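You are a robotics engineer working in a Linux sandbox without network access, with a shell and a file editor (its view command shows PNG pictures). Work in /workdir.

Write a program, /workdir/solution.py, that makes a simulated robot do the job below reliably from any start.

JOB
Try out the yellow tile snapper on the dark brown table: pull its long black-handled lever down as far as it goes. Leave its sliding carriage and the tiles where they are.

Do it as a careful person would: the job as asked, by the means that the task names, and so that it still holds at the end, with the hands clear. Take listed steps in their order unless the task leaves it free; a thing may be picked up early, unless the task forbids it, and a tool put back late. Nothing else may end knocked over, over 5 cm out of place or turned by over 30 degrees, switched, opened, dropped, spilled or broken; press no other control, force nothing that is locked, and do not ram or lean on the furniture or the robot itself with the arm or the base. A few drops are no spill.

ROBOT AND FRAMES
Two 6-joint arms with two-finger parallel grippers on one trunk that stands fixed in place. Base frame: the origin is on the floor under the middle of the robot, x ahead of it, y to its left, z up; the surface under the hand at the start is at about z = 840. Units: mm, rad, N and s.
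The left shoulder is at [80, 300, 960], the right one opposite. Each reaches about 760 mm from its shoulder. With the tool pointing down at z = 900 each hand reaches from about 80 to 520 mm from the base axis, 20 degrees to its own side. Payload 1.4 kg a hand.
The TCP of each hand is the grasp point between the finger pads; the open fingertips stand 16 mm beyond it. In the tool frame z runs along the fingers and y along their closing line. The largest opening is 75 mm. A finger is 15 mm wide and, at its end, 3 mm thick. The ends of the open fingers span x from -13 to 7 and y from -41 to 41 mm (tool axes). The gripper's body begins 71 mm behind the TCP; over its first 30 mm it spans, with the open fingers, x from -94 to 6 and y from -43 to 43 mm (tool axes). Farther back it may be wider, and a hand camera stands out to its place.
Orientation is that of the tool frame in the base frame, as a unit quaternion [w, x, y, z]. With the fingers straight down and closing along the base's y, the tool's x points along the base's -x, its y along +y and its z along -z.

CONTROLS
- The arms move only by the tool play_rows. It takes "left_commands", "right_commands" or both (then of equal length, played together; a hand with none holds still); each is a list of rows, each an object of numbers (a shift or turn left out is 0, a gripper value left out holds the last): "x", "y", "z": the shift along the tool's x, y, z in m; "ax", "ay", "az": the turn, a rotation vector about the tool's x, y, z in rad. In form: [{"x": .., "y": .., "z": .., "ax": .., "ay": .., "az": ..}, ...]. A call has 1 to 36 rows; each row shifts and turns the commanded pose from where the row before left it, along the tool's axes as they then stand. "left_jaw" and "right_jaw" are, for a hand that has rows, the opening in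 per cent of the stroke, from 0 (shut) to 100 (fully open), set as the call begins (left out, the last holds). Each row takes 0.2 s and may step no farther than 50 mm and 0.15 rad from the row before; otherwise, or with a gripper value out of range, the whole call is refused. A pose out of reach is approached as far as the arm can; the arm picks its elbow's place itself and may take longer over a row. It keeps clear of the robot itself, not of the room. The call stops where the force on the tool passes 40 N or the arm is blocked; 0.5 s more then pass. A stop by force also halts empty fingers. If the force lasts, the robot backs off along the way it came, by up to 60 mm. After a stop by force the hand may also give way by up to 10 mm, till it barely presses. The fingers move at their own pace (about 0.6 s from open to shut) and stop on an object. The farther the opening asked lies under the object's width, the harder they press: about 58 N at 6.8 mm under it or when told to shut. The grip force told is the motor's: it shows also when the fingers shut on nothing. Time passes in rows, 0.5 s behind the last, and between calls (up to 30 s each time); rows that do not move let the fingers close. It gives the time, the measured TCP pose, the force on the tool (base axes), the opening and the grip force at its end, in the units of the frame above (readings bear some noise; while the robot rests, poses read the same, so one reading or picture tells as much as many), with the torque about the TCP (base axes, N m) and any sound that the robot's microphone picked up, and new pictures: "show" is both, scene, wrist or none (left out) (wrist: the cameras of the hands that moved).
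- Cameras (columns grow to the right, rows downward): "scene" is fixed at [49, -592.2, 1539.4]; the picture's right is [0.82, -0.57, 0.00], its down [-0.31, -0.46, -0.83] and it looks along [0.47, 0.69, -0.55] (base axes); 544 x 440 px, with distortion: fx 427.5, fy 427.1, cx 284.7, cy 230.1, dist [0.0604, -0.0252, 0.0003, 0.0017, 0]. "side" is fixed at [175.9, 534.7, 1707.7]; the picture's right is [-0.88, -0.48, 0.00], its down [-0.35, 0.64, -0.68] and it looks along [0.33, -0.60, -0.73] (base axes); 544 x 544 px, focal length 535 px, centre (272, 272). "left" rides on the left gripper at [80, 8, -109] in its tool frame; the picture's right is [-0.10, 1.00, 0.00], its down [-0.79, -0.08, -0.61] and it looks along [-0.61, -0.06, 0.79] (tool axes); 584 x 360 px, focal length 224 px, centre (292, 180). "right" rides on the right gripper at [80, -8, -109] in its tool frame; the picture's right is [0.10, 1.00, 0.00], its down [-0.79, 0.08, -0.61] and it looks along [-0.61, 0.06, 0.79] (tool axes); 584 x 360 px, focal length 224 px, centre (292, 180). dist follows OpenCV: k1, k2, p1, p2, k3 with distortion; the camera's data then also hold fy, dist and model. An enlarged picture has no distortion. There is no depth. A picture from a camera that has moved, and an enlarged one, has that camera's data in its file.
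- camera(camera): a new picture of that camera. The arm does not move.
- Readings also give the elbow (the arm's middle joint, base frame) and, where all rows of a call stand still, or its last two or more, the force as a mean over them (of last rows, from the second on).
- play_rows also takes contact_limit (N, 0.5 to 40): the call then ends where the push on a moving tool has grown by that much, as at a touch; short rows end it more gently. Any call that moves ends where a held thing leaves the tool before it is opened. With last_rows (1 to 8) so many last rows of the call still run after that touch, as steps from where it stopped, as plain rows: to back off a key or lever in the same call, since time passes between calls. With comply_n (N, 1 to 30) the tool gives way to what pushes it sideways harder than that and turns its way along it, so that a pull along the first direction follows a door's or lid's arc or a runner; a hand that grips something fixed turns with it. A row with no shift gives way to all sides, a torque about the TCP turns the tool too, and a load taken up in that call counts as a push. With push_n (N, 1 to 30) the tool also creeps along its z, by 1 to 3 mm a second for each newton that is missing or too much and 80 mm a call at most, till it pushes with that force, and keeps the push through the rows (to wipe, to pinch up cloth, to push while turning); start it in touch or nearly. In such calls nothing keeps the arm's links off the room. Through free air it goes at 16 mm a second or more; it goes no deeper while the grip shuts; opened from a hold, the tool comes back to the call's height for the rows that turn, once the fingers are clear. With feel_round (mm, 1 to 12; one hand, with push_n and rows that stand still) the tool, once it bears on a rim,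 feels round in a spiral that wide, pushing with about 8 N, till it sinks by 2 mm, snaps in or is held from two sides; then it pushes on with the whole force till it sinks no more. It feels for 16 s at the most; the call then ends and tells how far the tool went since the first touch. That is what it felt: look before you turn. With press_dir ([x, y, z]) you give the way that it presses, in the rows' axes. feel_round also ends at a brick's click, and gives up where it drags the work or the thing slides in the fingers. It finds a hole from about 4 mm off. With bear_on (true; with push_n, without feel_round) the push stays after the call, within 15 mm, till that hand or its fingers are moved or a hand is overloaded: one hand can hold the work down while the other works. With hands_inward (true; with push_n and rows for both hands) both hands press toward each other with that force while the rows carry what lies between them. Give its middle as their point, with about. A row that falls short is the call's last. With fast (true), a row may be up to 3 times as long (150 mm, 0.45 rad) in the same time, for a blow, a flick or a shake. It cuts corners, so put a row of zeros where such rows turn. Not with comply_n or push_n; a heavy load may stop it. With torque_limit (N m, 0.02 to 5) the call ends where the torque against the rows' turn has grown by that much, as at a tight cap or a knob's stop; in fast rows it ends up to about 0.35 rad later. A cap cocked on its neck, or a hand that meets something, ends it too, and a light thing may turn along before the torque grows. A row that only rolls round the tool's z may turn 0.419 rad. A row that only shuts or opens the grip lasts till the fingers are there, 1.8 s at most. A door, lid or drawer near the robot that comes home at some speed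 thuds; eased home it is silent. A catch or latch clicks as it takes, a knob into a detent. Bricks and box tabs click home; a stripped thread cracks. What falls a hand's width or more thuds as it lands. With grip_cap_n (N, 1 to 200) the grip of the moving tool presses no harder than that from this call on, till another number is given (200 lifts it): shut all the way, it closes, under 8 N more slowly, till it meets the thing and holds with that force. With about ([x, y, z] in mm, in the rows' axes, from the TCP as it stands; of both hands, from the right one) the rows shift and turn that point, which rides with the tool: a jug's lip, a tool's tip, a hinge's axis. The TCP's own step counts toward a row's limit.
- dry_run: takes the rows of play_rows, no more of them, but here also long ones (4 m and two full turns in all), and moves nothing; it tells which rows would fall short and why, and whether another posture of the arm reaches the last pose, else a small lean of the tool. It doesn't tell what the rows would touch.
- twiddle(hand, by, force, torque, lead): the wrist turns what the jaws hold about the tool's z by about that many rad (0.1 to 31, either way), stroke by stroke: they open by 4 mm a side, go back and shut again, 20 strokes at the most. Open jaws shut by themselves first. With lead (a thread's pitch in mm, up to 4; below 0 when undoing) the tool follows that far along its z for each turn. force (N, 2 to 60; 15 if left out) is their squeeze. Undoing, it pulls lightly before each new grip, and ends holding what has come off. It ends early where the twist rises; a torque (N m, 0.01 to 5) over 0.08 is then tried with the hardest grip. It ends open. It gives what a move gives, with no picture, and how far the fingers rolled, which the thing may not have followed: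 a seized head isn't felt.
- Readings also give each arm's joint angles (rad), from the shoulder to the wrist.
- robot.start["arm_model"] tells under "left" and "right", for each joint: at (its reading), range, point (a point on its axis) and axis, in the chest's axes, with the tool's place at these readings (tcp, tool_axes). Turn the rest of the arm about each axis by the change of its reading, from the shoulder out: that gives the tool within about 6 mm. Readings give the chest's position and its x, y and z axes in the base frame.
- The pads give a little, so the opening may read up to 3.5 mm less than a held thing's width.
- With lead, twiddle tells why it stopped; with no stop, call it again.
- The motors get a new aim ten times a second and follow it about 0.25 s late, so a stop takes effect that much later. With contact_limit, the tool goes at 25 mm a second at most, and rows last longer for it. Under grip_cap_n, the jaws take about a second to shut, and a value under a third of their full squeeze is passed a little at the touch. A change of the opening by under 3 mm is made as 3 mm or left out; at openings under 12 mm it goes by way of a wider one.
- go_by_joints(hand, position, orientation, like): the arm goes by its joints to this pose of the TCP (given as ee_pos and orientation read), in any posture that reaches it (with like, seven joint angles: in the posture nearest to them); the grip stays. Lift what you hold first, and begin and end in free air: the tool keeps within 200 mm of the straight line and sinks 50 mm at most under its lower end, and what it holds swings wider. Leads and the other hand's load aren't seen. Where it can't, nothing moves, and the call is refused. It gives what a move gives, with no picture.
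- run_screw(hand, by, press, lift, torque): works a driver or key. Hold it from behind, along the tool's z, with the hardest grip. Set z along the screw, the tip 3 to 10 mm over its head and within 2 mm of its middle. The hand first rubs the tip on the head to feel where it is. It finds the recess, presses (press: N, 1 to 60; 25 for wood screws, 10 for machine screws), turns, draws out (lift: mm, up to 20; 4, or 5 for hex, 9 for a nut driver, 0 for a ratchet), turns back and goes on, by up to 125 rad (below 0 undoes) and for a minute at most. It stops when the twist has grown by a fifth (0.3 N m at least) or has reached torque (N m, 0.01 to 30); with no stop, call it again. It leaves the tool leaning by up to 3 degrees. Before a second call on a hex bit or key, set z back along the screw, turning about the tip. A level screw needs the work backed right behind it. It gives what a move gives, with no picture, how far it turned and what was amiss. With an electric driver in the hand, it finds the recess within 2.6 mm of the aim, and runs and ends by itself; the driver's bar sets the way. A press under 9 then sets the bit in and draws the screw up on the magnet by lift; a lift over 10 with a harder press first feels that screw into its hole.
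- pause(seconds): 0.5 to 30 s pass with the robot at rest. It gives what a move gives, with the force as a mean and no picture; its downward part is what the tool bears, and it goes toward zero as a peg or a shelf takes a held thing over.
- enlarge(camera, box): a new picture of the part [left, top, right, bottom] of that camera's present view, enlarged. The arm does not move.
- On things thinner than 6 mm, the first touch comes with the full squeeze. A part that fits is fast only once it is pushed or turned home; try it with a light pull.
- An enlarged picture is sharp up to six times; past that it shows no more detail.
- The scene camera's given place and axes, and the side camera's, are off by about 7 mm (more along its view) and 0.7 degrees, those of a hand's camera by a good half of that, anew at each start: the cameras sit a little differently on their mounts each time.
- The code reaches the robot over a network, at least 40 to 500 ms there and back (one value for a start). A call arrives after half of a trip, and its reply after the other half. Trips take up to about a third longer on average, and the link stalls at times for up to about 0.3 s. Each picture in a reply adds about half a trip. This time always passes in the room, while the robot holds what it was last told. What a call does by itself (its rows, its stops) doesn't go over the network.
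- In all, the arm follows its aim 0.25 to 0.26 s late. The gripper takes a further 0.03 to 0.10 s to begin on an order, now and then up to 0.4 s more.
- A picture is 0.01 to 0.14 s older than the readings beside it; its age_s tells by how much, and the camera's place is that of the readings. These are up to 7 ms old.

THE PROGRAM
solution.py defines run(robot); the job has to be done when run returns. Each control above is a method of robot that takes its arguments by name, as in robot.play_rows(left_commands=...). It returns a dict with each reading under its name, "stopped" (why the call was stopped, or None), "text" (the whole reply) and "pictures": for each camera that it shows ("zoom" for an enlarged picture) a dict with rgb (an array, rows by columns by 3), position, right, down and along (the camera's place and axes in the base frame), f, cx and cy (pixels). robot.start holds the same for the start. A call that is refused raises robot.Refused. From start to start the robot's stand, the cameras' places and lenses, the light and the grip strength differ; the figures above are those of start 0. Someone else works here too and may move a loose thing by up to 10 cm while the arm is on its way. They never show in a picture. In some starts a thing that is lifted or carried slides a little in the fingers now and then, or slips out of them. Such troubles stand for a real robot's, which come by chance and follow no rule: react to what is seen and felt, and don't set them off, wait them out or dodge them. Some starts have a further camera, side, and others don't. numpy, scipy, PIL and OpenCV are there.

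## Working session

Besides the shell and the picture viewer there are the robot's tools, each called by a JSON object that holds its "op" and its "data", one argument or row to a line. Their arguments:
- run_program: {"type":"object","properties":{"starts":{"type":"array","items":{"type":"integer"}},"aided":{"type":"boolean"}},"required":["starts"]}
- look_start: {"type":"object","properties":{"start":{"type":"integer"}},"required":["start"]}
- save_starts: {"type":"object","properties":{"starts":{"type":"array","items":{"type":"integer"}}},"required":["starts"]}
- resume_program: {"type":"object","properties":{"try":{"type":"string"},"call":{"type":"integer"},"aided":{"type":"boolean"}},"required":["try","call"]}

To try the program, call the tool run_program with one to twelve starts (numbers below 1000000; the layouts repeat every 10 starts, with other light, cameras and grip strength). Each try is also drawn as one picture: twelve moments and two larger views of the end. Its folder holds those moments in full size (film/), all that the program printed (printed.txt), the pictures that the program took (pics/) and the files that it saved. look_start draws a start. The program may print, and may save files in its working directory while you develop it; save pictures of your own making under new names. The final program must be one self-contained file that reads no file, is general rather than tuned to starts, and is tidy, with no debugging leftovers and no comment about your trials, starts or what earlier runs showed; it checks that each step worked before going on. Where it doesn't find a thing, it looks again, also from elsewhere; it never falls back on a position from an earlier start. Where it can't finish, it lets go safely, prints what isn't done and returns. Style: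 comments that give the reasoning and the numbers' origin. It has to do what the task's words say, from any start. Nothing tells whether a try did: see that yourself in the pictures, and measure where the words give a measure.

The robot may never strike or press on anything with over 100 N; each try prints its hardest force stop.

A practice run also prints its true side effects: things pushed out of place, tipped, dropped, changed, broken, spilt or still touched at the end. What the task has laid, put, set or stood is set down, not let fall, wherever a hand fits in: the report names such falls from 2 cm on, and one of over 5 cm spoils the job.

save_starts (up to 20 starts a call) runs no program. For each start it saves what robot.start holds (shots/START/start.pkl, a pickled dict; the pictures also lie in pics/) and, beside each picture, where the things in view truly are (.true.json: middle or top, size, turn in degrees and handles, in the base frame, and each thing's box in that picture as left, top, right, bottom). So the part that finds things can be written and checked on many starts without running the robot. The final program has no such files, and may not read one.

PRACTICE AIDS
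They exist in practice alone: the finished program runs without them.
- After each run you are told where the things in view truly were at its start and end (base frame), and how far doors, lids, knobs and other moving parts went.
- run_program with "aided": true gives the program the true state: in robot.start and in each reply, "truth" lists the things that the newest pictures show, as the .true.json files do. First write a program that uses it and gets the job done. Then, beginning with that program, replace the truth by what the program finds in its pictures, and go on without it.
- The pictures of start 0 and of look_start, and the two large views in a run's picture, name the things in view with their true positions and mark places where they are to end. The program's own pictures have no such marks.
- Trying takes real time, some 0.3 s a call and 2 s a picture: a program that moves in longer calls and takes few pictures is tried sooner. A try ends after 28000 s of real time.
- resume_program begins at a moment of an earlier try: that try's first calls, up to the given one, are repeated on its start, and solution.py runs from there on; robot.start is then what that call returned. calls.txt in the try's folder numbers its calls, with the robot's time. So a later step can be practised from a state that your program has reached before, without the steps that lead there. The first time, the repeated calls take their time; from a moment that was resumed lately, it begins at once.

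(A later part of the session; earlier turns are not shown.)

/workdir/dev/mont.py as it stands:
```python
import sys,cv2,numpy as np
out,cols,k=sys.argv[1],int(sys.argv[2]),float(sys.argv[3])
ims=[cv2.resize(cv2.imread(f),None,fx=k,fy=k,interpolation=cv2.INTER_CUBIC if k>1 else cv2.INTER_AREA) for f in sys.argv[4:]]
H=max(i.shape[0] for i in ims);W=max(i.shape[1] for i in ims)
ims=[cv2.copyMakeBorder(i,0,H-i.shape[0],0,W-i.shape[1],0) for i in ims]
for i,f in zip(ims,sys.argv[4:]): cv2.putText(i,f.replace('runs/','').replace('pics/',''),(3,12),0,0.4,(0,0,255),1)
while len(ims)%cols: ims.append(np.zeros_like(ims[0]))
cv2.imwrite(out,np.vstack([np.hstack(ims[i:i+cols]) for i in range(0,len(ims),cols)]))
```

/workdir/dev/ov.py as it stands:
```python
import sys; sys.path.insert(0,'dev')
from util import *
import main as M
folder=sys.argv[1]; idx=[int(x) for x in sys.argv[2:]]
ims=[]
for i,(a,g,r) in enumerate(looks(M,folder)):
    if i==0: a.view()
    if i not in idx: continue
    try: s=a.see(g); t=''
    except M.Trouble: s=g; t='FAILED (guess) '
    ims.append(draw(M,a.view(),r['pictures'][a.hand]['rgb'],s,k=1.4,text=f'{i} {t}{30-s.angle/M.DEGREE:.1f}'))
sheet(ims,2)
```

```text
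truly, at the end (base frame, mm): snapper lever middle [618.0, -13.0, 995.0], turned to -0.0 degrees (shut 0.0, open 22.0); marked tile middle [418.0, -220.0, 844.0], turned -90.0 degrees; tiled sample board middle [488.0, 350.0, 850.0], turned -90.0 degrees; marked tile middle [418.0, -50.0, 844.0], turned -90.0 degrees; snapper carriage middle [618.0, -110.0, 935.0], slid to 0.3 (shut 0.0, open 150.0); rinse pail middle [768.0, 350.0, 886.0], turned -90.0 degrees; mixing pail middle [428.0, 720.0, 906.0], turned -90.0 degrees; water beaker middle [758.0, 530.0, 916.0], turned -90.0 degrees; tile spacer box middle [828.0, -210.0, 866.0], turned -85.0 degrees
truly, parts that move: snapper lever turns from 0 (shut) to 22 (open) degrees: -0 at the start, -0 to 22 on the way, -0 at the end; snapper carriage slides from 0 (shut) to 150 (open) mm: 0 at the start, 0 to 0.3 on the way, 0.3 at the end
  search False 0.81 [ 622.6   27.1 1036.8] [-0.7  0.4 -0.9] -30
  search False 0.85 [ 624.3   49.7 1033.7] [-0.1  0.1  0.2] -32
  grip left [33. 15.] [ 624.3   49.7 1033.7] [-0.1  0.1  0.2] shift None 0.0s
  t8 q[0.92] ang 0.28 sl -32.3 [-0.0, 0.0] h[  4.1  15.1 124.9] w75.0 F[2.9, -3.8, 1.8] lag[ 1.   2.1 -5. ][0.6 0.6 0.2] tilt[-2.3 -2.6  3.8]
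  grip left [33. 15.] [ 618.3   49.8 1051.3] [-2.3 -2.6  3.8] shift [-4. -1.  2.] 0.0s
  t11 q[0.93] ang 0.23 sl -31.2 [-0.0, 0.0] h[-1.9 -5.5 59.2] w75.0 F[-5.1, 3.3, -3.0] lag[-3.5  1.9  0.4][ 0.4  0.4 -0. ] tilt[-2.2 -2.8  4.2]
  t14 q[0.92] ang -0.01 sl -30.8 [-0.0, 0.0] h[-2.4 -2.9 18.9] w75.0 F[-6.1, 4.9, -1.9] lag[-3.   1.2  2.4][ 0.   0.4 -0. ] tilt[-2.1 -2.8  4.2]
  t15 q[0.92] ang 0.00 sl -30.7 [-0.0, 0.0] h[ 1.3 -0.5  5.6] w75.0 F[-6.2, 4.3, -1.2] lag[-4.9 -0.6  2.6][-0.1  0.3  0. ] tilt[-2.1 -2.9  4.2]
  t18 q[0.89] ang 0.32 sl -31.3 [0.2, 0.2] h[ 0.7 -0.2  5.7] w27.5 F[-3.9, 1.6, -0.3] lag[-4.6  0.1  2. ][-0.2  0.4 -0. ] tilt[-2.  -2.8  4.2]
  t21 q[0.9] ang 7.33 sl -31.3 [7.2, 0.2] h[ 1.2 -0.3  5.4] w27.5 F[3.3, -3.8, 4.7] lag[-4.  -1.3  4.6][ 0.8  0.3 -0.4] tilt[-2.2 -2.5  4.3]
  t24 q[0.88] ang 13.82 sl -31.0 [13.9, 0.2] h[ 0.8 -0.5  5.6] w27.5 F[0.3, -2.2, 3.4] lag[-2.9 -2.1  8.7][ 1.   0.2 -0.4] tilt[-2.3 -2.   4.4]
  t26 q[0.94] ang 18.96 sl -31.0 [19.1, 0.2] h[ 1.1 -0.5  5.6] w27.5 F[0.2, -1.0, 5.0] lag[-2.9 -2.2 10.7][ 0.4  0.  -0.4] tilt[-2.1 -1.8  4.4]
  t28 q[0.96] ang 21.91 sl -31.3 [22.0, 0.2] h[ 0.9 -0.7  5.6] w27.5 F[0.0, -2.1, 6.0] lag[-2.8 -1.8 10.8][ 0.1 -0.2 -0.2] tilt[-2.1 -1.6  4.4]
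  t30 q[0.92] ang 21.89 sl -31.2 [22.0, 0.3] h[ 0.8 -0.8  5.6] w27.5 F[-1.5, -1.2, 8.3] lag[-2.5 -3.3 20.9][ 0.2 -1.  -0.5] tilt[-2.2 -1.5  4.4]
  t40 q[0.92] ang 0.10 sl -31.9 [-0.0, 0.3] h[ 10.3   6.1 134.1] w74.6 F[3.5, -3.9, 1.5] lag[ 3.1 -2.4 -6.3][ 0.   0.3 -0.5] tilt[-2.6 -3.   3.7]
The lever went down by 21.6 degrees to its stop.
The carriage is 0.3 mm from where it was.

start 7: the program ran to its end; ended at 47 s after 15 calls; force stops 0; side effects: none; picture: runs/007_start7/film.png
truly, at the start (base frame, mm): snapper lever middle [668.0, -12.0, 995.0], turned to -0.0 degrees (shut 0.0, open 22.0); marked tile middle [468.0, -220.0, 844.0], turned -90.0 degrees; tiled sample board middle [538.0, 350.0, 850.0], turned -90.0 degrees; marked tile middle [468.0, -50.0, 844.0], turned -90.0 degrees; snapper carriage middle [668.0, -110.0, 935.0], slid to 0.0 (shut 0.0, open 150.0); rinse pail middle [818.0, 350.0, 886.0], turned -90.0 degrees; mixing pail middle [478.0, 720.0, 906.0], turned -90.0 degrees
truly, at the end (base frame, mm): snapper lever middle [668.0, -13.0, 995.0], turned to -0.0 degrees (shut 0.0, open 22.0); marked tile middle [468.0, -220.0, 844.0], turned -90.0 degrees; tiled sample board middle [538.0, 350.0, 850.0], turned -90.0 degrees; marked tile middle [468.0, -50.0, 844.0], turned -90.0 degrees; snapper carriage middle [668.0, -110.0, 935.0], slid to 0.1 (shut 0.0, open 150.0); rinse pail middle [818.0, 350.0, 886.0], turned -90.0 degrees; mixing pail middle [478.0, 720.0, 906.0], turned -90.0 degrees
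truly, parts that move: snapper lever turns from 0 (shut) to 22 (open) degrees: -0 at the start, -0 to 22 on the way, -0 at the end; snapper carriage slides from 0 (shut) to 150 (open) mm: 0 at the start, 0 to 0.1 on the way, 0.1 at the end
  search False 0.84 [ 665.    41.5 1029.8] [-0.4  0.5 -0.1] -32
  search False 0.87 [ 670.8   52.7 1036. ] [0.  0.  0.1] -32
  grip left [30. 15.] [ 670.8   52.7 1036. ] [0.  0.  0.1] shift None 0.2s
  t9 q[0.98] ang 0.12 sl -32.0 [-0.0, 0.0] h[ -9.1  14.1 134.6] w75.0 F[4.4, -3.9, 1.6] lag[ 1.8 -0.5 -5.8][0.4 0.3 0.6] tilt[-2.  -0.1 -1.7]
  grip left [30. 15.] [ 669.4   39.4 1041.9] [-2.  -0.1 -1.7] shift [ 2. -1.  0.] 0.2s
  t12 q[0.9] ang -0.13 sl -30.6 [-0.0, 0.0] h[ 4.2 -7.2 63.4] w75.0 F[-6.5, 3.5, -2.3] lag[-4.4  0.5  4.4][ 0.  -0.1  0.1] tilt[-1.8 -0.9 -1.5]
  t14 q[0.91] ang -0.24 sl -30.1 [-0.0, 0.0] h[ 3.1 -1.8 15.4] w75.0 F[-6.1, 3.9, -2.5] lag[-2.  -1.1  3.5][-0.5 -0.3 -0.1] tilt[-1.6 -1.  -1.5]
  t16 q[0.91] ang -0.23 sl -30.2 [-0.0, 0.0] h[ 0.  -1.   4.9] w75.0 F[1.4, 0.0, 1.6] lag[-2.4 -1.2  5.1][-0.5 -0.6 -0.2] tilt[-1.6 -1.1 -1.5]
  t18 q[0.87] ang -0.02 sl -30.9 [-0.0, 0.1] h[-0.4 -0.5  5.4] w27.4 F[-5.0, 2.3, -0.7] lag[-2.6 -0.6  4.2][-0.5 -0.3 -0.2] tilt[-1.6 -0.9 -1.5]
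  t20 q[0.94] ang 6.11 sl -30.8 [6.2, 0.1] h[ 0.  -0.2  5.6] w27.4 F[5.6, -4.5, 3.8] lag[-2.7 -3.1 10.5][ 1.4 -0.9 -0.2] tilt[-1.7 -1.1 -1.5]
  t23 q[0.93] ang 12.25 sl -31.1 [12.4, 0.1] h[-0.8 -0.1  6.2] w27.4 F[2.5, -3.1, 4.9] lag[-2.4 -3.8 17.1][ 1.4 -1.5 -0.4] tilt[-1.7 -0.9 -1.7]
  t26 q[0.89] ang 17.64 sl -31.1 [17.7, 0.1] h[-0.7 -0.2  5.7] w27.4 F[-0.5, -3.1, 6.1] lag[-2.3 -3.7 22.4][ 1.5 -1.9  0.3] tilt[-1.5 -1.  -1.7]
  t28 q[0.88] ang 19.60 sl -31.3 [19.7, 0.1] h[-0.4 -0.3  5.9] w27.4 F[-4.0, -2.1, 5.3] lag[-2.4 -4.  26.3][ 1.5 -2.2  0.7] tilt[-1.5 -1.  -1.7]
  t30 q[0.89] ang 21.61 sl -31.3 [21.7, 0.1] h[-0.6 -0.3  5.8] w27.4 F[-4.0, -1.8, 6.8] lag[-2.3 -3.9 29.7][ 0.9 -2.4  0.9] tilt[-1.4 -1.  -1.7]
  t32 q[0.91] ang 21.91 sl -31.4 [22.0, 0.1] h[-0.4 -0.4  5.4] w27.4 F[-7.7, -0.1, 8.9] lag[-2.  -5.3 38.6][ 0.6 -3.1  0.9] tilt[-1.4 -1.  -1.8]
  t42 q[0.98] ang 0.09 sl -32.2 [-0.0, 0.1] h[ -3.9   5.4 137.7] w75.0 F[3.8, -3.6, 1.9] lag[ 3.7 -3.  -3.8][ 0.   0.2 -0.5] tilt[-2.  -0.1 -1.7]
The lever went down by 21.8 degrees to its stop.
The carriage is 0.2 mm from where it was.

start 8: the program ran to its end; ended at 44 s after 15 calls; force stops 0; side effects: none; picture: runs/007_start8/film.png
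truly, at the start (base frame, mm): snapper lever middle [668.0, 38.0, 995.0], turned to -0.0 degrees (shut 0.0, open 22.0); marked tile middle [468.0, -170.0, 844.0], turned -90.0 degrees; tiled sample board middle [538.0, 400.0, 850.0], turned -90.0 degrees; marked tile middle [468.0, 0.0, 844.0], turned -90.0 degrees; snapper carriage middle [668.0, -60.0, 935.0], slid to 0.0 (shut 0.0, open 150.0); rinse pail middle [818.0, 400.0, 886.0], turned -90.0 degrees
truly, at the end (base frame, mm): snapper lever middle [668.0, 38.0, 995.0], turned to -0.0 degrees (shut 0.0, open 22.0); marked tile middle [468.0, -170.0, 844.0], turned -90.0 degrees; tiled sample board middle [538.0, 400.0, 850.0], turned -90.0 degrees; marked tile middle [468.0, 0.0, 844.0], turned -90.0 degrees; snapper carriage middle [668.0, -60.0, 935.0], slid to 0.1 (shut 0.0, open 150.0)
truly, parts that move: snapper lever turns from 0 (shut) to 22 (open) degrees: -0 at the start, -0 to 22 on the way, -0 at the end; snapper carriage slides from 0 (shut) to 150 (open) mm: 0 at the start, 0 to 0.1 on the way, 0.1 at the end
  search False 0.84 [ 671.6   99.9 1042.6] [ 0.3 -0.1 -0.4] -29
  search False 0.77 [ 669.   107.2 1031.3] [0.4 0.3 0.1] -31
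  grip left [33. 15.] [ 671.6   99.9 1042.6] [ 0.3 -0.1 -0.4] shift None 0.1s
  t8 q[0.96] ang -0.43 sl -29.6 [-0.0, 0.0] h[ -6.3  -5.8 150.8] w75.0 F[2.1, -2.1, 0.6] lag[ 1.4  1.3 -6.6][0.5 0.6 0.8] tilt[ 0.4  2.2 -0.9]
  grip left [33. 15.] [ 673.   100.6 1024.4] [ 0.4  2.2 -0.9] shift [2. 2. 0.] 0.0s
  t11 q[0.92] ang -0.43 sl -29.7 [-0.0, 0.0] h[ 4.4  2.3 64.6] w75.0 F[-6.6, 2.6, -1.1] lag[-6.2  1.4 -0.9][0.4 0.1 0.5] tilt[ 0.2  2.2 -0.8]
  t13 q[0.92] ang -0.40 sl -29.6 [-0.0, 0.0] h[ 0.3 -4.1 19.5] w75.0 F[-7.0, 3.1, -1.5] lag[-3.5 -0.   4.2][-0.1 -0.5  0.3] tilt[ 0.2  2.4 -0.8]
  t14 q[0.94] ang -0.45 sl -29.5 [-0.0, 0.0] h[0.9 1.1 2.8] w75.0 F[-8.0, 3.3, -2.2] lag[-2.9 -0.3  3.3][-0.2 -0.6  0.2] tilt[ 0.1  2.3 -0.8]
  t17 q[0.91] ang -0.23 sl -30.3 [-0.0, 0.0] h[ 0.4 -0.3  3.5] w27.6 F[-6.0, 3.4, 0.1] lag[-1.9 -0.8  4. ][-0.2 -0.6  0.2] tilt[ 0.1  2.5 -0.8]
  t19 q[0.96] ang 5.88 sl -30.0 [6.2, -0.0] h[ 0.5 -0.2  2.8] w27.6 F[3.1, -4.5, 4.2] lag[-2.4 -3.3  9.1][ 1.2 -0.7  0.4] tilt[-0.2  2.5 -0.9]
  t22 q[0.91] ang 12.82 sl -30.5 [13.0, 0.0] h[ 0.5 -0.7  3.5] w27.6 F[2.2, -2.9, 5.4] lag[-2.7 -4.  13.5][ 0.6 -1.   0.3] tilt[-0.2  2.5 -1.1]
  t24 q[0.89] ang 17.59 sl -30.4 [17.8, 0.0] h[ 0.3 -0.7  3.4] w27.6 F[-2.0, -1.0, 6.2] lag[-2.6 -4.4 19. ][ 1.  -1.1  0.4] tilt[-0.   2.5 -1. ]
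  t26 q[0.96] ang 19.93 sl -30.6 [20.1, 0.0] h[ 0.3 -0.6  3.3] w27.6 F[-1.4, -1.6, 5.4] lag[-2.8 -4.5 21.7][ 0.3 -1.3  0.4] tilt[ 0.   2.4 -1.1]
  t27 q[0.95] ang 21.79 sl -30.8 [22.0, 0.0] h[ 0.2 -0.6  3.1] w27.6 F[-4.0, -1.5, 7.5] lag[-2.7 -4.5 25.8][-0.1 -1.5  0.7] tilt[ 0.   2.4 -1.1]
  t29 q[0.95] ang 21.83 sl -30.8 [22.0, 0.0] h[ 0.2 -0.8  2.9] w27.6 F[-7.2, 0.0, 9.5] lag[-2.3 -6.2 35.6][-0.2 -2.4  0.5] tilt[ 0.   2.5 -1.1]
  t39 q[0.88] ang -0.50 sl -29.3 [-0.0, 0.1] h[ -2.7  -5.  131.4] w75.0 F[4.9, -1.0, 1.4] lag[ 5.2 -1.6 -2.6][ 0.1  0.1 -0.4] tilt[ 0.3  2.1 -1. ]
The lever went down by 22.3 degrees to its stop.
The carriage is 0.2 mm from where it was.

start 9: the program ran to its end; ended at 45 s after 15 calls; force stops 0; side effects: none; picture: runs/007_start9/film.png
truly, at the start (base frame, mm): snapper lever middle [618.0, -12.0, 995.0], turned to -0.0 degrees (shut 0.0, open 22.0); marked tile middle [418.0, -220.0, 844.0], turned -90.0 degrees; tiled sample board middle [488.0, 350.0, 850.0], turned -90.0 degrees; marked tile middle [418.0, -50.0, 844.0], turned -90.0 degrees; snapper carriage middle [618.0, -110.0, 935.0], slid to 0.0 (shut 0.0, open 150.0); rinse pail middle [768.0, 350.0, 886.0], turned -90.0 degrees; mixing pail middle [428.0, 720.0, 906.0], turned -90.0 degrees; water beaker middle [758.0, 530.0, 916.0], turned -90.0 degrees; tile spacer box middle [828.0, -210.0, 866.0], turned -85.0 degrees
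truly, at the end (base frame, mm): snapper lever middle [618.0, -13.0, 995.0], turned to -0.0 degrees (shut 0.0, open 22.0); marked tile middle [418.0, -220.0, 844.0], turned -90.0 degrees; tiled sample board middle [488.0, 350.0, 850.0], turned -90.0 degrees; marked tile middle [418.0, -50.0, 844.0], turned -90.0 degrees; snapper carriage middle [618.0, -110.0, 935.0], slid to 0.1 (shut 0.0, open 150.0); rinse pail middle [768.0, 350.0, 886.0], turned -90.0 degrees; mixing pail middle [428.0, 720.0, 906.0], turned -90.0 degrees; water beaker middle [758.0, 530.0, 916.0], turned -90.0 degrees; tile spacer box middle [828.0, -210.0, 866.0], turned -85.0 degrees
truly, parts that move: snapper lever turns from 0 (shut) to 22 (open) degrees: -0 at the start, -0 to 22 on the way, -0 at the end; snapper carriage slides from 0 (shut) to 150 (open) mm: 0 at the start, 0 to 0.1 on the way, 0.1 at the end
  search False 0.88 [ 596.    60.3 1027. ] [0.8 0.9 0. ] -31
  search False 0.84 [ 623.8   44.  1028. ] [-0.1  0.3 -0.3] -29
  grip left [33. 15.] [ 596.    60.3 1027. ] [0.8 0.9 0. ] shift None 0.1s
  t9 q[0.08, 0.95, 0.95] ang -0.25 sl -30.1 [-0.0, 0.0] h[  2.4  35.9 139.7] w75.0 F[2.5, -2.6, 1.6] lag[ 0.4  0.3 -5.1][0.6 0.5 0.4] tilt[-8.2 -2.1  3.5]
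  grip left [33. 15.] [ 613.    49.  1049.7] [-8.2 -2.1  3.5] shift [-5. -1.  4.] 0.0s
  t12 q[0.92] ang -0.22 sl -30.2 [-0.0, 0.0] h[-0.5 -5.  61.6] w75.0 F[-4.4, 4.8, -2.4] lag[-3.3  0.2  1. ][ 0.4 -0.2  0.2] tilt[-8.2 -2.2  3.4]
  t14 q[0.93] ang -0.22 sl -30.1 [-0.0, 0.0] h[ 0.4 -2.7 21.1] w75.0 F[-5.7, 4.8, -0.9] lag[-4.1  0.2  3.2][-0.1 -0.5  0.3] tilt[-8.  -2.2  3.3]
  t15 q[0.94] ang -0.31 sl -29.8 [-0.0, 0.0] h[ 1.1 -1.9  3. ] w75.0 F[-5.5, 3.3, -1.1] lag[-3.  -0.5  4.1][-0.3 -0.7  0. ] tilt[-7.8 -2.3  3.4]
  t18 q[0.91] ang -0.16 sl -30.4 [-0.0, 0.1] h[ 1.1 -0.1  2.8] w27.8 F[-6.2, 3.4, 0.1] lag[-3.4 -0.3  2. ][-0.1 -0.1  0.2] tilt[-7.8 -2.2  3.4]
  t20 q[0.99] ang 6.16 sl -30.9 [6.2, 0.1] h[1.  0.2 2.9] w27.6 F[4.2, -4.7, 3.2] lag[-2.9 -2.9  8.2][ 1.4 -0.6  0. ] tilt[-8.1 -1.8  3.2]
  t23 q[0.89] ang 13.09 sl -30.4 [13.3, 0.1] h[1.4 0.4 2.4] w27.6 F[-0.2, -4.4, 4.6] lag[-3.1 -4.1 11.8][ 0.8 -1.1 -0.3] tilt[-7.9 -1.6  3. ]
  t25 q[0.88] ang 18.29 sl -30.8 [18.4, 0.1] h[1.1 0.  3.2] w27.8 F[-2.3, -2.9, 5.3] lag[-3.  -4.6 16.2][ 1.1 -1.4  0.1] tilt[-7.7 -1.2  2.8]
  t27 q[0.91] ang 20.66 sl -31.0 [20.8, 0.1] h[ 1.1 -0.1  2.9] w27.8 F[-3.0, -2.2, 5.6] lag[-2.9 -4.6 18.6][ 1.  -1.4  0.2] tilt[-7.7 -1.   2.8]
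  t29 q[0.88] ang 21.87 sl -31.1 [22.0, 0.1] h[1.  0.2 3.4] w27.8 F[-3.9, -1.7, 7.4] lag[-3.2 -5.5 24.5][ 0.4 -1.7  0.2] tilt[-7.7 -1.   2.7]
  t30 q[0.86] ang 21.88 sl -31.1 [22.0, 0.1] h[1.  0.1 2.7] w27.8 F[-6.7, -1.4, 11.8] lag[-2.8 -7.  34.3][ 0.2 -2.7  0. ] tilt[-7.7 -0.9  2.6]
  t40 q[0.95] ang -0.25 sl -30.5 [-0.0, 0.1] h[ -2.5   3.1 133.2] w75.0 F[3.9, -3.4, 2.1] lag[ 3.7 -1.8 -2.7][ 0.2  0.2 -0.4] tilt[-8.5 -1.9  3.2]
The lever went down by 22.1 degrees to its stop.
The carriage is 0.4 mm from where it was.

start 10: the program ran to its end; ended at 50 s after 15 calls; force stops 0; side effects: none; picture: runs/007_start10/film.png
truly, at the start (base frame, mm): snapper lever middle [618.0, -12.0, 995.0], turned to -0.0 degrees (shut 0.0, open 22.0); marked tile middle [418.0, -220.0, 844.0], turned -90.0 degrees; tiled sample board middle [488.0, 350.0, 850.0], turned -90.0 degrees; marked tile middle [418.0, -50.0, 844.0], turned -90.0 degrees; snapper carriage middle [618.0, -110.0, 935.0], slid to 0.0 (shut 0.0, open 150.0); rinse pail middle [768.0, 350.0, 886.0], turned -90.0 degrees; mixing pail middle [428.0, 720.0, 906.0], turned -90.0 degrees; water beaker middle [758.0, 530.0, 916.0], turned -90.0 degrees; tile spacer box middle [828.0, -210.0, 866.0], turned -85.0 degrees; grout powder tub middle [658.0, 670.0, 891.0], turned -90.0 degrees
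truly, at the end (base frame, mm): snapper lever middle [618.0, -13.0, 995.0], turned to -0.0 degrees (shut 0.0, open 22.0); marked tile middle [418.0, -220.0, 844.0], turned -90.0 degrees; tiled sample board middle [488.0, 350.0, 850.0], turned -90.0 degrees; marked tile middle [418.0, -50.0, 844.0], turned -90.0 degrees; snapper carriage middle [618.0, -110.0, 935.0], slid to 0.4 (shut 0.0, open 150.0); rinse pail middle [768.0, 350.0, 886.0], turned -90.0 degrees; mixing pail middle [428.0, 720.0, 906.0], turned -90.0 degrees; water beaker middle [758.0, 530.0, 916.0], turned -90.0 degrees; tile spacer box middle [828.0, -210.0, 866.0], turned -85.0 degrees
truly, parts that move: snapper lever turns from 0 (shut) to 22 (open) degrees: -0 at the start, -0 to 22 on the way, -0 at the end; snapper carriage slides from 0 (shut) to 150 (open) mm: 0 at the start, 0 to 0.4 on the way, 0.4 at the end
  search False 0.65 [ 610.1   53.2 1033.1] [ 0.2  0.5 -0.7] -31
  search False 0.62 [ 617.7   48.4 1034.1] [-0.1  0.3 -0.3] -30
  grip left [33. 15.] [ 610.1   53.2 1033.1] [ 0.2  0.5 -0.7] shift None 0.0s
  t8 q[0.98] ang 0.07 sl -31.9 [-0.0, 0.0] h[ -1.4  15.5 150.9] w75.0 F[1.9, -1.0, -0.3] lag[ 2.   2.1 -6.2][0.3 0.4 0.5] tilt[ 1.8  1.1 -0.6]
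  grip left [33. 15.] [ 625.3   49.2 1032.5] [ 1.8  1.1 -0.6] shift [ 0. -3. -3.] 0.0s
  t12 q[0.91] ang -0.34 sl -29.8 [-0.0, 0.0] h[-1.2 -3.1 61.3] w75.0 F[-5.6, 2.5, -1.9] lag[-3.5  3.9  2.8][ 0.  -0.1  0.2] tilt[ 1.9  0.4 -0.2]
  t14 q[0.92] ang -0.28 sl -30.0 [-0.0, 0.0] h[ 1.7  1.8 18.9] w75.0 F[-1.6, 0.1, -0.1] lag[-4.5  2.3  1.7][0.2 0.2 0.1] tilt[ 1.8  0.6 -0.2]
  t16 q[0.91] ang -0.24 sl -30.1 [-0.0, 0.0] h[-0.6 -2.2  4.2] w75.0 F[-4.5, 4.0, -1.1] lag[-3.   1.4  3.3][ 0.2 -0.2  0.2] tilt[ 1.9  0.7 -0.2]
  t18 q[0.93] ang -0.09 sl -30.6 [0.1, 0.2] h[-0.7 -0.4  3.7] w27.5 F[-5.3, 3.1, 0.2] lag[-3.4  1.7  1.3][0.5 0.5 0.3] tilt[ 1.8  0.8 -0.3]
  t21 q[0.94] ang 7.24 sl -30.7 [7.4, 0.2] h[-0.5 -0.9  3.2] w27.5 F[3.2, -4.6, 3.6] lag[-3.4  0.8  2.7][1.  0.1 0.2] tilt[ 1.7  0.7 -0.2]
  t24 q[0.96] ang 14.17 sl -31.0 [14.3, 0.2] h[-0.9 -0.6  4.2] w27.5 F[1.4, -2.8, 3.0] lag[-3.8 -0.2  5.8][ 1.4 -0.   0.3] tilt[ 1.6  1.  -0.4]
  t26 q[0.87] ang 18.88 sl -31.1 [19.0, 0.2] h[-1.  -0.2  4.2] w27.5 F[-1.5, -1.8, 4.4] lag[-3.9 -0.4  8.1][1.1 0.  0.4] tilt[ 1.7  0.9 -0.3]
  t29 q[0.84] ang 21.29 sl -31.2 [21.4, 0.3] h[-0.5 -0.3  3.8] w27.5 F[-0.2, -3.0, 4.6] lag[-3.7 -0.4 10. ][ 0.8 -0.2  0.3] tilt[ 1.7  0.9 -0.2]
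  t31 q[0.89] ang 21.83 sl -31.1 [22.0, 0.3] h[-0.8 -0.5  3.5] w27.5 F[-1.9, -1.4, 8.2] lag[-3.5 -1.5 18.2][ 0.5 -0.8  0.3] tilt[ 1.7  0.9 -0.1]
  t34 q[0.96] ang 21.87 sl -31.3 [22.0, 0.3] h[-0.9 -0.4  3.5] w27.7 F[-6.5, -0.3, 9.3] lag[-3.2 -3.3 28.1][ 0.3 -1.6  0.3] tilt[ 1.7  1.  -0.2]
  t45 q[0.96] ang -0.12 sl -31.4 [-0.0, 0.4] h[  4.5  -3.  133. ] w75.0 F[6.8, -7.1, 3.7] lag[ 5.  -2.4 -4.5][ 0.1  0.5 -0.4] tilt[ 1.8  0.6 -0.5]
The lever went down by 21.8 degrees to its stop.
The carriage is 0.5 mm from where it was.

start 11: the program ran to its end; ended at 46 s after 15 calls; force stops 0; side effects: none; picture: runs/007_start11/film.png
truly, at the start (base frame, mm): snapper lever middle [668.0, -12.0, 995.0], turned to -0.0 degrees (shut 0.0, open 22.0); marked tile middle [468.0, -220.0, 844.0], turned -90.0 degrees; tiled sample board middle [538.0, 350.0, 850.0], turned -90.0 degrees; marked tile middle [468.0, -50.0, 844.0], turned -90.0 degrees; snapper carriage middle [668.0, -110.0, 935.0], slid to 0.0 (shut 0.0, open 150.0); rinse pail middle [818.0, 350.0, 886.0], turned -90.0 degrees; mixing pail middle [478.0, 720.0, 906.0], turned -90.0 degrees
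truly, at the end (base frame, mm): snapper lever middle [668.0, -13.0, 995.0], turned to -0.0 degrees (shut 0.0, open 22.0); marked tile middle [468.0, -220.0, 844.0], turned -90.0 degrees; tiled sample board middle [538.0, 350.0, 850.0], turned -90.0 degrees; marked tile middle [468.0, -50.0, 844.0], turned -90.0 degrees; snapper carriage middle [668.0, -110.0, 935.0], slid to 0.4 (shut 0.0, open 150.0); mixing pail middle [478.0, 720.0, 906.0], turned -90.0 degrees; rinse pail middle [818.0, 350.0, 886.0], turned -90.0 degrees
truly, parts that move: snapper lever turns from 0 (shut) to 22 (open) degrees: -0 at the start, -0 to 22 on the way, -0 at the end; snapper carriage slides from 0 (shut) to 150 (open) mm: 0 at the start, 0 to 0.4 on the way, 0.4 at the end
  search False 0.78 [ 661.6   36.5 1028.7] [-0.9  0.4 -0.1] -31
  search False 0.81 [ 668.3   47.1 1024.8] [ 0.5  1.  -0. ] -33
  grip left [30. 15.] [ 668.3   47.1 1024.8] [ 0.5  1.  -0. ] shift None 0.2s
  t9 q[0.97] ang -0.37 sl -30.4 [-0.0, 0.0] h[  3.3  10.7 146. ] w75.0 F[2.4, -2.5, 1.3] lag[ 0.5  3.  -5. ][0.5 0.7 0.6] tilt[ 2.1  1.9 -0.7]
  grip left [27. 15.] [ 675.8   50.3 1026.3] [ 2.1  1.9 -0.7] shift [ 9. -5. -8.] 0.2s
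  t12 q[0.94] ang -0.48 sl -29.9 [-0.0, 0.0] h[ 1.9 -5.7 62.9] w75.0 F[-0.6, 1.5, 0.8] lag[-3.8  1.1  5.2][ 0. -0.  0.] tilt[ 1.9  1.7 -0.4]
  t13 q[0.89] ang -0.30 sl -29.7 [-0.0, 0.0] h[ 0.4  1.  17.8] w75.0 F[-5.4, 2.9, -1.0] lag[-2.5  0.4  5. ][-0.5 -0.3  0. ] tilt[ 1.9  1.9 -0.4]
  t15 q[0.93] ang -0.45 sl -29.4 [-0.0, 0.0] h[ 0.1 -2.   4.9] w75.0 F[-0.8, 0.8, 0.6] lag[-2.  -0.6  7.7][-0.8 -0.7  0.3] tilt[ 1.9  1.9 -0.4]
  t17 q[0.92] ang 0.05 sl -30.5 [0.2, 0.1] h[-0.6 -0.4  5.3] w27.5 F[4.4, -4.7, 2.6] lag[-2.5  0.6  5.3][-0.2 -0.4  0.3] tilt[ 1.9  2.1 -0.4]
  t20 q[0.98] ang 6.63 sl -30.9 [6.8, 0.1] h[-0.7 -0.4  5. ] w27.5 F[3.1, -4.2, 3.1] lag[-2.9 -1.   8.9][ 1.2 -0.7  0.7] tilt[ 1.5  2.1 -0.4]
  t22 q[0.9] ang 13.85 sl -31.0 [14.0, 0.1] h[-0.8 -0.1  6.3] w27.5 F[0.5, -3.1, 3.3] lag[-3.2 -1.3 10.9][ 0.7 -0.7  1. ] tilt[ 1.7  2.4 -0.7]
  t24 q[0.98] ang 19.26 sl -31.3 [19.5, 0.2] h[-1.2 -0.2  6. ] w27.5 F[1.0, -3.5, 3.1] lag[-3.2 -0.5 11.9][ 0.2 -0.7  1.4] tilt[ 1.7  2.4 -0.6]
  t26 q[0.93] ang 21.45 sl -31.3 [21.6, 0.2] h[-0.9 -0.3  6. ] w27.5 F[-0.3, -2.7, 4.2] lag[-3.2 -0.6 14.9][ 0.4 -0.8  1.4] tilt[ 1.6  2.3 -0.6]
  t28 q[0.87] ang 21.78 sl -31.2 [22.0, 0.2] h[-0.9 -0.1  5.6] w27.5 F[-4.6, -1.8, 6.8] lag[-2.8 -2.  23.4][-0.1 -1.5  1.4] tilt[ 1.6  2.3 -0.6]
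  t30 q[0.79, 0.79, 0.79, 0.45, 0.79] ang 21.85 sl -31.4 [22.0, 0.2] h[-1.  -0.1  5.4] w27.5 F[-8.5, -0.2, 8.3] lag[-2.3 -3.4 33.4][-0.3 -2.4  1.3] tilt[ 1.7  2.3 -0.6]
  t41 q[0.97] ang -0.36 sl -30.6 [-0.0, 0.4] h[  0.7   0.3 135.1] w75.0 F[4.4, -2.8, 1.7] lag[ 2.2  0.5 -4.8][-0.4 -0.2 -0.4] tilt[ 2.2  1.9 -0.5]
The lever went down by 22.2 degrees to its stop.
The carriage is 0.2 mm from where it was.

start 12: the program ran to its end; ended at 44 s after 14 calls; force stops 0; side effects: none; picture: runs/007_start12/film.png
truly, at the start (base frame, mm): snapper lever middle [668.0, 38.0, 995.0], turned to -0.0 degrees (shut 0.0, open 22.0); marked tile middle [468.0, -170.0, 844.0], turned -90.0 degrees; tiled sample board middle [538.0, 400.0, 850.0], turned -90.0 degrees; marked tile middle [468.0, 0.0, 844.0], turned -90.0 degrees; snapper carriage middle [668.0, -60.0, 935.0], slid to 0.0 (shut 0.0, open 150.0); rinse pail middle [818.0, 400.0, 886.0], turned -90.0 degrees
truly, at the end (base frame, mm): snapper lever middle [668.0, 37.0, 995.0], turned to -0.0 degrees (shut 0.0, open 22.0); marked tile middle [468.0, -170.0, 844.0], turned -90.0 degrees; tiled sample board middle [538.0, 400.0, 850.0], turned -90.0 degrees; marked tile middle [468.0, 0.0, 844.0], turned -90.0 degrees; snapper carriage middle [668.0, -60.0, 935.0], slid to 0.3 (shut 0.0, open 150.0); rinse pail middle [818.0, 400.0, 886.0], turned -90.0 degrees
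truly, parts that move: snapper lever turns from 0 (shut) to 22 (open) degrees: -0 at the start, -0 to 22 on the way, -0 at the end; snapper carriage slides from 0 (shut) to 150 (open) mm: 0 at the start, 0 to 0.3 on the way, 0.3 at the end
  search False 0.93 [ 658.4  101.8 1041. ] [0.2 0.  0.6] -29
  search False 0.91 [ 674.1   98.4 1032.9] [-0.2  0.1 -0.1] -32
  grip left [33. 15.] [ 658.4  101.8 1041. ] [0.2 0.  0.6] shift None 0.0s
  t8 q[0.92] ang 0.49 sl -32.8 [-0.0, 0.0] h[ -1.8  19.4 141.2] w75.0 F[2.8, -0.7, 0.1] lag[ 2.2  2.3 -5.6][0.6 0.5 0.7] tilt[-3.4 -1.3  2.2]
  grip left [33. 15.] [ 668.    96.4 1049.4] [-3.4 -1.3  2.2] shift [-8.  1.  8.] 0.0s
  t11 q[0.91] ang 0.21 sl -31.1 [-0.0, 0.0] h[ 1.3 -6.7 60.7] w75.0 F[-6.8, 3.2, -3.3] lag[-3.5  1.9  1.8][0.3 0.1 0.2] tilt[-3.1 -1.9  2.5]
  t13 q[0.92] ang 0.15 sl -30.9 [-0.0, 0.0] h[ 0.2 -4.9 18.5] w75.0 F[-6.7, 3.3, -1.4] lag[-1.7 -0.4  4.5][-0.3 -0.1 -0. ] tilt[-2.9 -2.   2.5]
  t15 q[0.91] ang 0.01 sl -30.6 [-0.0, 0.0] h[2.  1.3 3.1] w75.0 F[-6.8, 3.6, -3.1] lag[-2.4 -0.8  2.6][-0.2 -0.  -0.1] tilt[-2.9 -2.1  2.5]
  t18 q[0.92] ang 0.36 sl -31.4 [0.1, 0.2] h[ 1.2 -0.1  3.7] w27.5 F[1.8, -1.7, 2.3] lag[-1.3 -1.1  3.4][-0.3 -0.3 -0.1] tilt[-2.9 -1.9  2.5]
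  t20 q[0.95] ang 6.72 sl -31.1 [6.8, 0.2] h[1.7 0.  3.2] w27.5 F[3.3, -2.3, 4.2] lag[-0.8 -2.4  7.9][ 1.  -0.3 -0.4] tilt[-3.1 -1.8  2.5]
  t23 q[0.94] ang 14.03 sl -31.1 [14.1, 0.2] h[ 1.5 -0.2  3.3] w27.5 F[3.1, -2.5, 5.6] lag[-0.3 -2.5 10.5][ 0.3 -0.5 -0.5] tilt[-2.8 -1.6  2.5]
  t25 q[0.98] ang 19.47 sl -31.2 [19.6, 0.2] h[ 1.2 -0.3  3.3] w27.5 F[3.3, -1.6, 5.1] lag[-0.2 -1.7 11.1][ 0.1 -0.5 -0.3] tilt[-2.7 -1.4  2.3]
  t27 q[0.98] ang 21.91 sl -31.2 [22.0, 0.2] h[ 1.3 -0.1  3.1] w27.5 F[3.4, -0.9, 5.2] lag[-0.1 -1.6 12.9][ 0.2 -0.7 -0.2] tilt[-2.8 -1.4  2.2]
  t29 q[0.99] ang 21.90 sl -31.4 [22.0, 0.2] h[ 1.5 -0.3  3.2] w27.5 F[0.2, -2.0, 7.3] lag[-0.2 -3.1 23.1][ 0.2 -1.6 -0.5] tilt[-2.9 -1.3  2.2]
  t39 q[0.9] ang 0.35 sl -32.9 [-0.0, 0.3] h[  2.1   5.9 137.5] w75.0 F[4.8, -2.3, 2.1] lag[ 3.7 -1.5 -3.4][-0.  -0.  -0.4] tilt[-3.6 -1.3  2.1]
The lever went down by 21.4 degrees to its stop.
The carriage is 0.0 mm from where it was.

start 13: the program ran to its end; ended at 51 s after 15 calls; force stops 0; side effects: none; picture: runs/007_start13/film.png
truly, at the start (base frame, mm): snapper lever middle [618.0, -12.0, 995.0], turned to -0.0 degrees (shut 0.0, open 22.0); marked tile middle [418.0, -220.0, 844.0], turned -90.0 degrees; tiled sample board middle [488.0, 350.0, 850.0], turned -90.0 degrees; marked tile middle [418.0, -50.0, 844.0], turned -90.0 degrees; snapper carriage middle [618.0, -110.0, 935.0], slid to 0.0 (shut 0.0, open 150.0); rinse pail middle [768.0, 350.0, 886.0], turned -90.0 degrees; mixing pail middle [428.0, 720.0, 906.0], turned -90.0 degrees; water beaker middle [758.0, 530.0, 916.0], turned -90.0 degrees; tile spacer box middle [828.0, -210.0, 866.0], turned -85.0 degrees
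truly, at the end (base frame, mm): snapper lever middle [618.0, -13.0, 995.0], turned to -0.0 degrees (shut 0.0, open 22.0); marked tile middle [418.0, -220.0, 844.0], turned -90.0 degrees; tiled sample board middle [488.0, 350.0, 850.0], turned -90.0 degrees; marked tile middle [418.0, -50.0, 844.0], turned -90.0 degrees; snapper carriage middle [618.0, -110.0, 935.0], slid to 0.2 (shut 0.0, open 150.0); rinse pail middle [768.0, 350.0, 886.0], turned -90.0 degrees; mixing pail middle [428.0, 720.0, 906.0], turned -90.0 degrees; water beaker middle [758.0, 530.0, 916.0], turned -90.0 degrees; tile spacer box middle [828.0, -210.0, 866.0], turned -85.0 degrees
truly, parts that move: snapper lever turns from 0 (shut) to 22 (open) degrees: -0 at the start, -0 to 22 on the way, -0 at the end; snapper carriage slides from 0 (shut) to 150 (open) mm: 0 at the start, 0 to 0.2 on the way, 0.2 at the end
  search False 0.52 [ 617.8   53.4 1036.2] [0.7 0.  0.5] -31
  search False 0.76 [ 615.4   36.5 1032.1] [-0.3  0.8 -0.4] -31
  grip left [33. 15.] [ 615.4   36.5 1032.1] [-0.3  0.8 -0.4] shift None 0.0s
  t9 q[0.83] ang 1.91 sl -45.7 [-0.0, 0.0] h[  5.2   3.3 147.5] w75.0 F[2.3, -3.0, 1.1] lag[-0.  -0.2 -6.2][0.5 0.7 0.6] tilt[-1.6  0.5  1.2]
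  grip left [33. 15.] [ 620.1   41.7 1026.6] [-1.6  0.5  1.2] shift [ 1.  1. -2.] 0.0s
  t12 q[0.58, 0.58, 0.88] ang -0.36 sl -30.0 [-0.0, 0.0] h[13.  -1.  57.9] w75.0 F[-4.4, 3.8, -1.4] lag[-4.9  1.  -0.1][0.4 0.4 0.2] tilt[-1.7  0.5  1.5]
  t15 q[0.9] ang -0.28 sl -29.9 [-0.0, 0.0] h[ 0.  -1.6 17.8] w75.0 F[-5.8, 3.9, -1.4] lag[-2.4 -0.5  1.4][-0.1  0.1  0.2] tilt[-1.6  0.6  1.5]
  t17 q[0.9] ang -0.32 sl -29.9 [-0.0, 0.0] h[ 1.2 -1.8  4.7] w75.0 F[-1.5, 1.5, 0.1] lag[-2.1 -1.8  2.7][-0.1 -0.1  0. ] tilt[-1.6  0.7  1.5]
  t20 q[0.95] ang -0.06 sl -30.6 [0.1, 0.1] h[ 0.3 -0.2  5.2] w27.6 F[-3.2, 0.6, 0.7] lag[-2.8 -0.8  1.4][0.1 0.2 0.2] tilt[-1.6  0.8  1.5]
  t22 q[1.0] ang 6.52 sl -30.5 [6.7, 0.0] h[ 0.4 -0.3  5. ] w27.6 F[2.4, -5.2, 3.5] lag[-2.6 -2.7  5.6][ 1.2 -0.3  0.2] tilt[-1.9  0.9  1.5]
  t25 q[0.96] ang 12.95 sl -30.6 [13.1, 0.0] h[ 0.2 -0.4  5. ] w27.6 F[1.1, -4.1, 5.4] lag[-2.6 -4.3 10.5][ 1.2 -0.6 -0.1] tilt[-2.   1.2  1.3]
  t28 q[0.94] ang 17.84 sl -30.6 [18.0, 0.0] h[ 0.1 -0.4  5.2] w27.6 F[-0.9, -3.0, 5.1] lag[-2.6 -4.5 15.3][ 0.9 -1.1 -0.2] tilt[-1.8  1.5  1.3]
  t30 q[0.93] ang 19.49 sl -30.6 [19.7, 0.1] h[ 0.6 -0.1  5. ] w27.6 F[-2.7, -2.7, 6.4] lag[-2.4 -5.6 19.7][ 0.9 -1.3 -0.1] tilt[-1.8  1.5  1.3]
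  t32 q[0.91] ang 21.59 sl -31.0 [21.7, 0.1] h[ 0.1 -0.7  5.2] w27.6 F[-2.5, -2.0, 5.8] lag[-2.5 -5.3 23.2][ 0.3 -1.8  0.3] tilt[-1.8  1.6  1.3]
  t34 q[0.95] ang 21.78 sl -30.8 [22.0, 0.1] h[ 0.5 -0.2  5.2] w27.6 F[-8.0, -1.3, 10.4] lag[-2.3 -6.8 32.2][ 0.1 -2.6  0.3] tilt[-1.8  1.6  1.2]
  t45 q[0.93] ang -0.21 sl -30.8 [-0.0, 0.2] h[  1.8   0.  135.4] w75.0 F[4.0, -1.7, 1.0] lag[ 3.5 -2.8 -5.3][ 0.4  0.5 -0.5] tilt[-1.7  0.5  1.3]
The lever went down by 19.9 degrees to its stop.
The carriage is 14.8 mm from where it was.

start 14: the program ran to its end; ended at 45 s after 15 calls; force stops 0; side effects: none; picture: runs/007_start14/film.png
truly, at the start (base frame, mm): snapper lever middle [668.0, -12.0, 995.0], turned to -0.0 degrees (shut 0.0, open 22.0); marked tile middle [468.0, -220.0, 844.0], turned -90.0 degrees; tiled sample board middle [538.0, 350.0, 850.0], turned -90.0 degrees; marked tile middle [468.0, -50.0, 844.0], turned -90.0 degrees; snapper carriage middle [668.0, -110.0, 935.0], slid to 0.0 (shut 0.0, open 150.0); rinse pail middle [818.0, 350.0, 886.0], turned -90.0 degrees; mixing pail middle [478.0, 720.0, 906.0], turned -90.0 degrees
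truly, at the end (base frame, mm): snapper lever middle [668.0, -13.0, 995.0], turned to -0.0 degrees (shut 0.0, open 22.0); marked tile middle [468.0, -220.0, 844.0], turned -90.0 degrees; tiled sample board middle [538.0, 350.0, 850.0], turned -90.0 degrees; marked tile middle [468.0, -50.0, 844.0], turned -90.0 degrees; snapper carriage middle [668.0, -110.0, 935.0], slid to 0.3 (shut 0.0, open 150.0); rinse pail middle [818.0, 350.0, 886.0], turned -90.0 degrees; mixing pail middle [478.0, 720.0, 906.0], turned -90.0 degrees
truly, parts that move: snapper lever turns from 0 (shut) to 22 (open) degrees: -0 at the start, -0 to 22 on the way, -0 at the end; snapper carriage slides from 0 (shut) to 150 (open) mm: 0 at the start, 0 to 0.3 on the way, 0.3 at the end
  search False 0.9 [ 677.1   32.9 1039.2] [-0.3  0.3 -0.7] -31
  search False 0.84 [ 664.5   52.2 1030.9] [ 0.1  0.3 -0.4] -32
  grip left [27. 25.] [ 677.1   32.9 1039.2] [-0.3  0.3 -0.7] shift None 0.2s
  t9 q[0.93] ang 0.06 sl -31.6 [-0.0, 0.0] h[  9.9  -3.7 133.8] w75.0 F[-1.1, 0.2, -0.1] lag[ 0.3  1.1 -2.3][0.  0.3 0.5] tilt[ 0.9 -0.8  0.8]
  grip left [30. 25.] [ 671.3   47.1 1042.1] [ 0.9 -0.8  0.8] shift [ 2. -2. -6.] 0.2s
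  t12 q[0.95] ang 0.30 sl -31.9 [-0.0, 0.0] h[ 1.3 -4.9 58.6] w75.0 F[-6.0, 3.1, -2.9] lag[-2.1 -0.3  2.3][-0.4 -0.4 -0.1] tilt[ 1.  -0.6  0.9]
  t13 q[0.92] ang 0.01 sl -30.9 [-0.0, 0.0] h[-3.4 -0.8 19.7] w75.0 F[-2.2, 1.3, 0.6] lag[-2.6  1.6  5.3][-0.4 -0.5 -0.1] tilt[ 1.  -0.8  0.9]
  t15 q[0.9] ang -0.16 sl -30.2 [-0.0, 0.0] h[ 0.9 -0.9  2.3] w75.0 F[-5.9, 3.2, -2.9] lag[-1.9 -0.   4.9][-0.6 -0.5  0. ] tilt[ 1.1 -0.9  0.9]
  t17 q[0.84] ang 0.12 sl -31.5 [-0.0, 0.2] h[-0.3 -0.4  3.2] w27.6 F[-4.7, 1.8, -0.9] lag[-1.8  0.3  4.5][-0.4 -0.1  0.1] tilt[ 1.1 -0.8  0.9]
  t20 q[0.89] ang 6.82 sl -30.5 [7.0, 0.2] h[-0.2 -0.2  2.8] w27.6 F[4.2, -3.7, 4.0] lag[-1.5 -0.6  7.6][ 0.5 -0.4  0.1] tilt[ 0.9 -0.8  0.9]
  t22 q[0.86] ang 13.28 sl -30.8 [13.4, 0.2] h[-0.1 -0.4  2.9] w27.6 F[1.3, -2.3, 5.7] lag[-1.4 -1.8 12.9][ 0.8 -0.6  0.2] tilt[ 1.  -0.8  1. ]
  t24 q[0.84] ang 18.48 sl -31.0 [18.7, 0.2] h[-0.3 -0.4  2.9] w27.6 F[0.5, -0.9, 5.7] lag[-1.3 -1.5 15.7][ 0.2 -0.6  0.1] tilt[ 1.  -0.8  1.1]
  t26 q[0.97] ang 20.98 sl -31.1 [21.2, 0.3] h[-0.3 -0.1  2.8] w27.6 F[-0.8, -2.1, 6.1] lag[-1.3 -1.1 17.4][-0.1 -0.7  0.1] tilt[ 1.  -0.8  1. ]
  t28 q[0.87] ang 21.82 sl -31.1 [22.0, 0.3] h[-0.3 -0.4  2.8] w27.6 F[-0.8, -1.3, 7.6] lag[-1.1 -2.3 24.6][-0.5 -1.1  0.3] tilt[ 1.1 -0.7  1. ]
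  t29 q[0.93] ang 21.85 sl -31.1 [22.0, 0.3] h[-0.5 -0.4  2.4] w27.6 F[-5.7, 1.3, 9.7] lag[-0.7 -3.6 34.2][-0.7 -2.   0. ] tilt[ 1.  -0.7  1.1]
  t40 q[0.9] ang 0.25 sl -32.7 [-0.0, 0.3] h[  5.7   3.7 135.5] w75.0 F[5.4, -3.1, 2.4] lag[ 2.6 -2.4 -4.8][ 0.1 -0.1 -0.5] tilt[ 0.9 -0.5  0.8]
The lever went down by 21.8 degrees to its stop.
The carriage is 1.1 mm from where it was.
```

```bash
cd /workdir && python dev/ov.py runs/007_start13 0 1 2 11; cp dev/c.jpg dev/c1.jpg;  python dev/ov.py runs/007_start3 8 9; python dev/mont.py dev/c2.jpg 1 1 dev/c1.jpg dev/c.jpg
```

```text
(no output)
```

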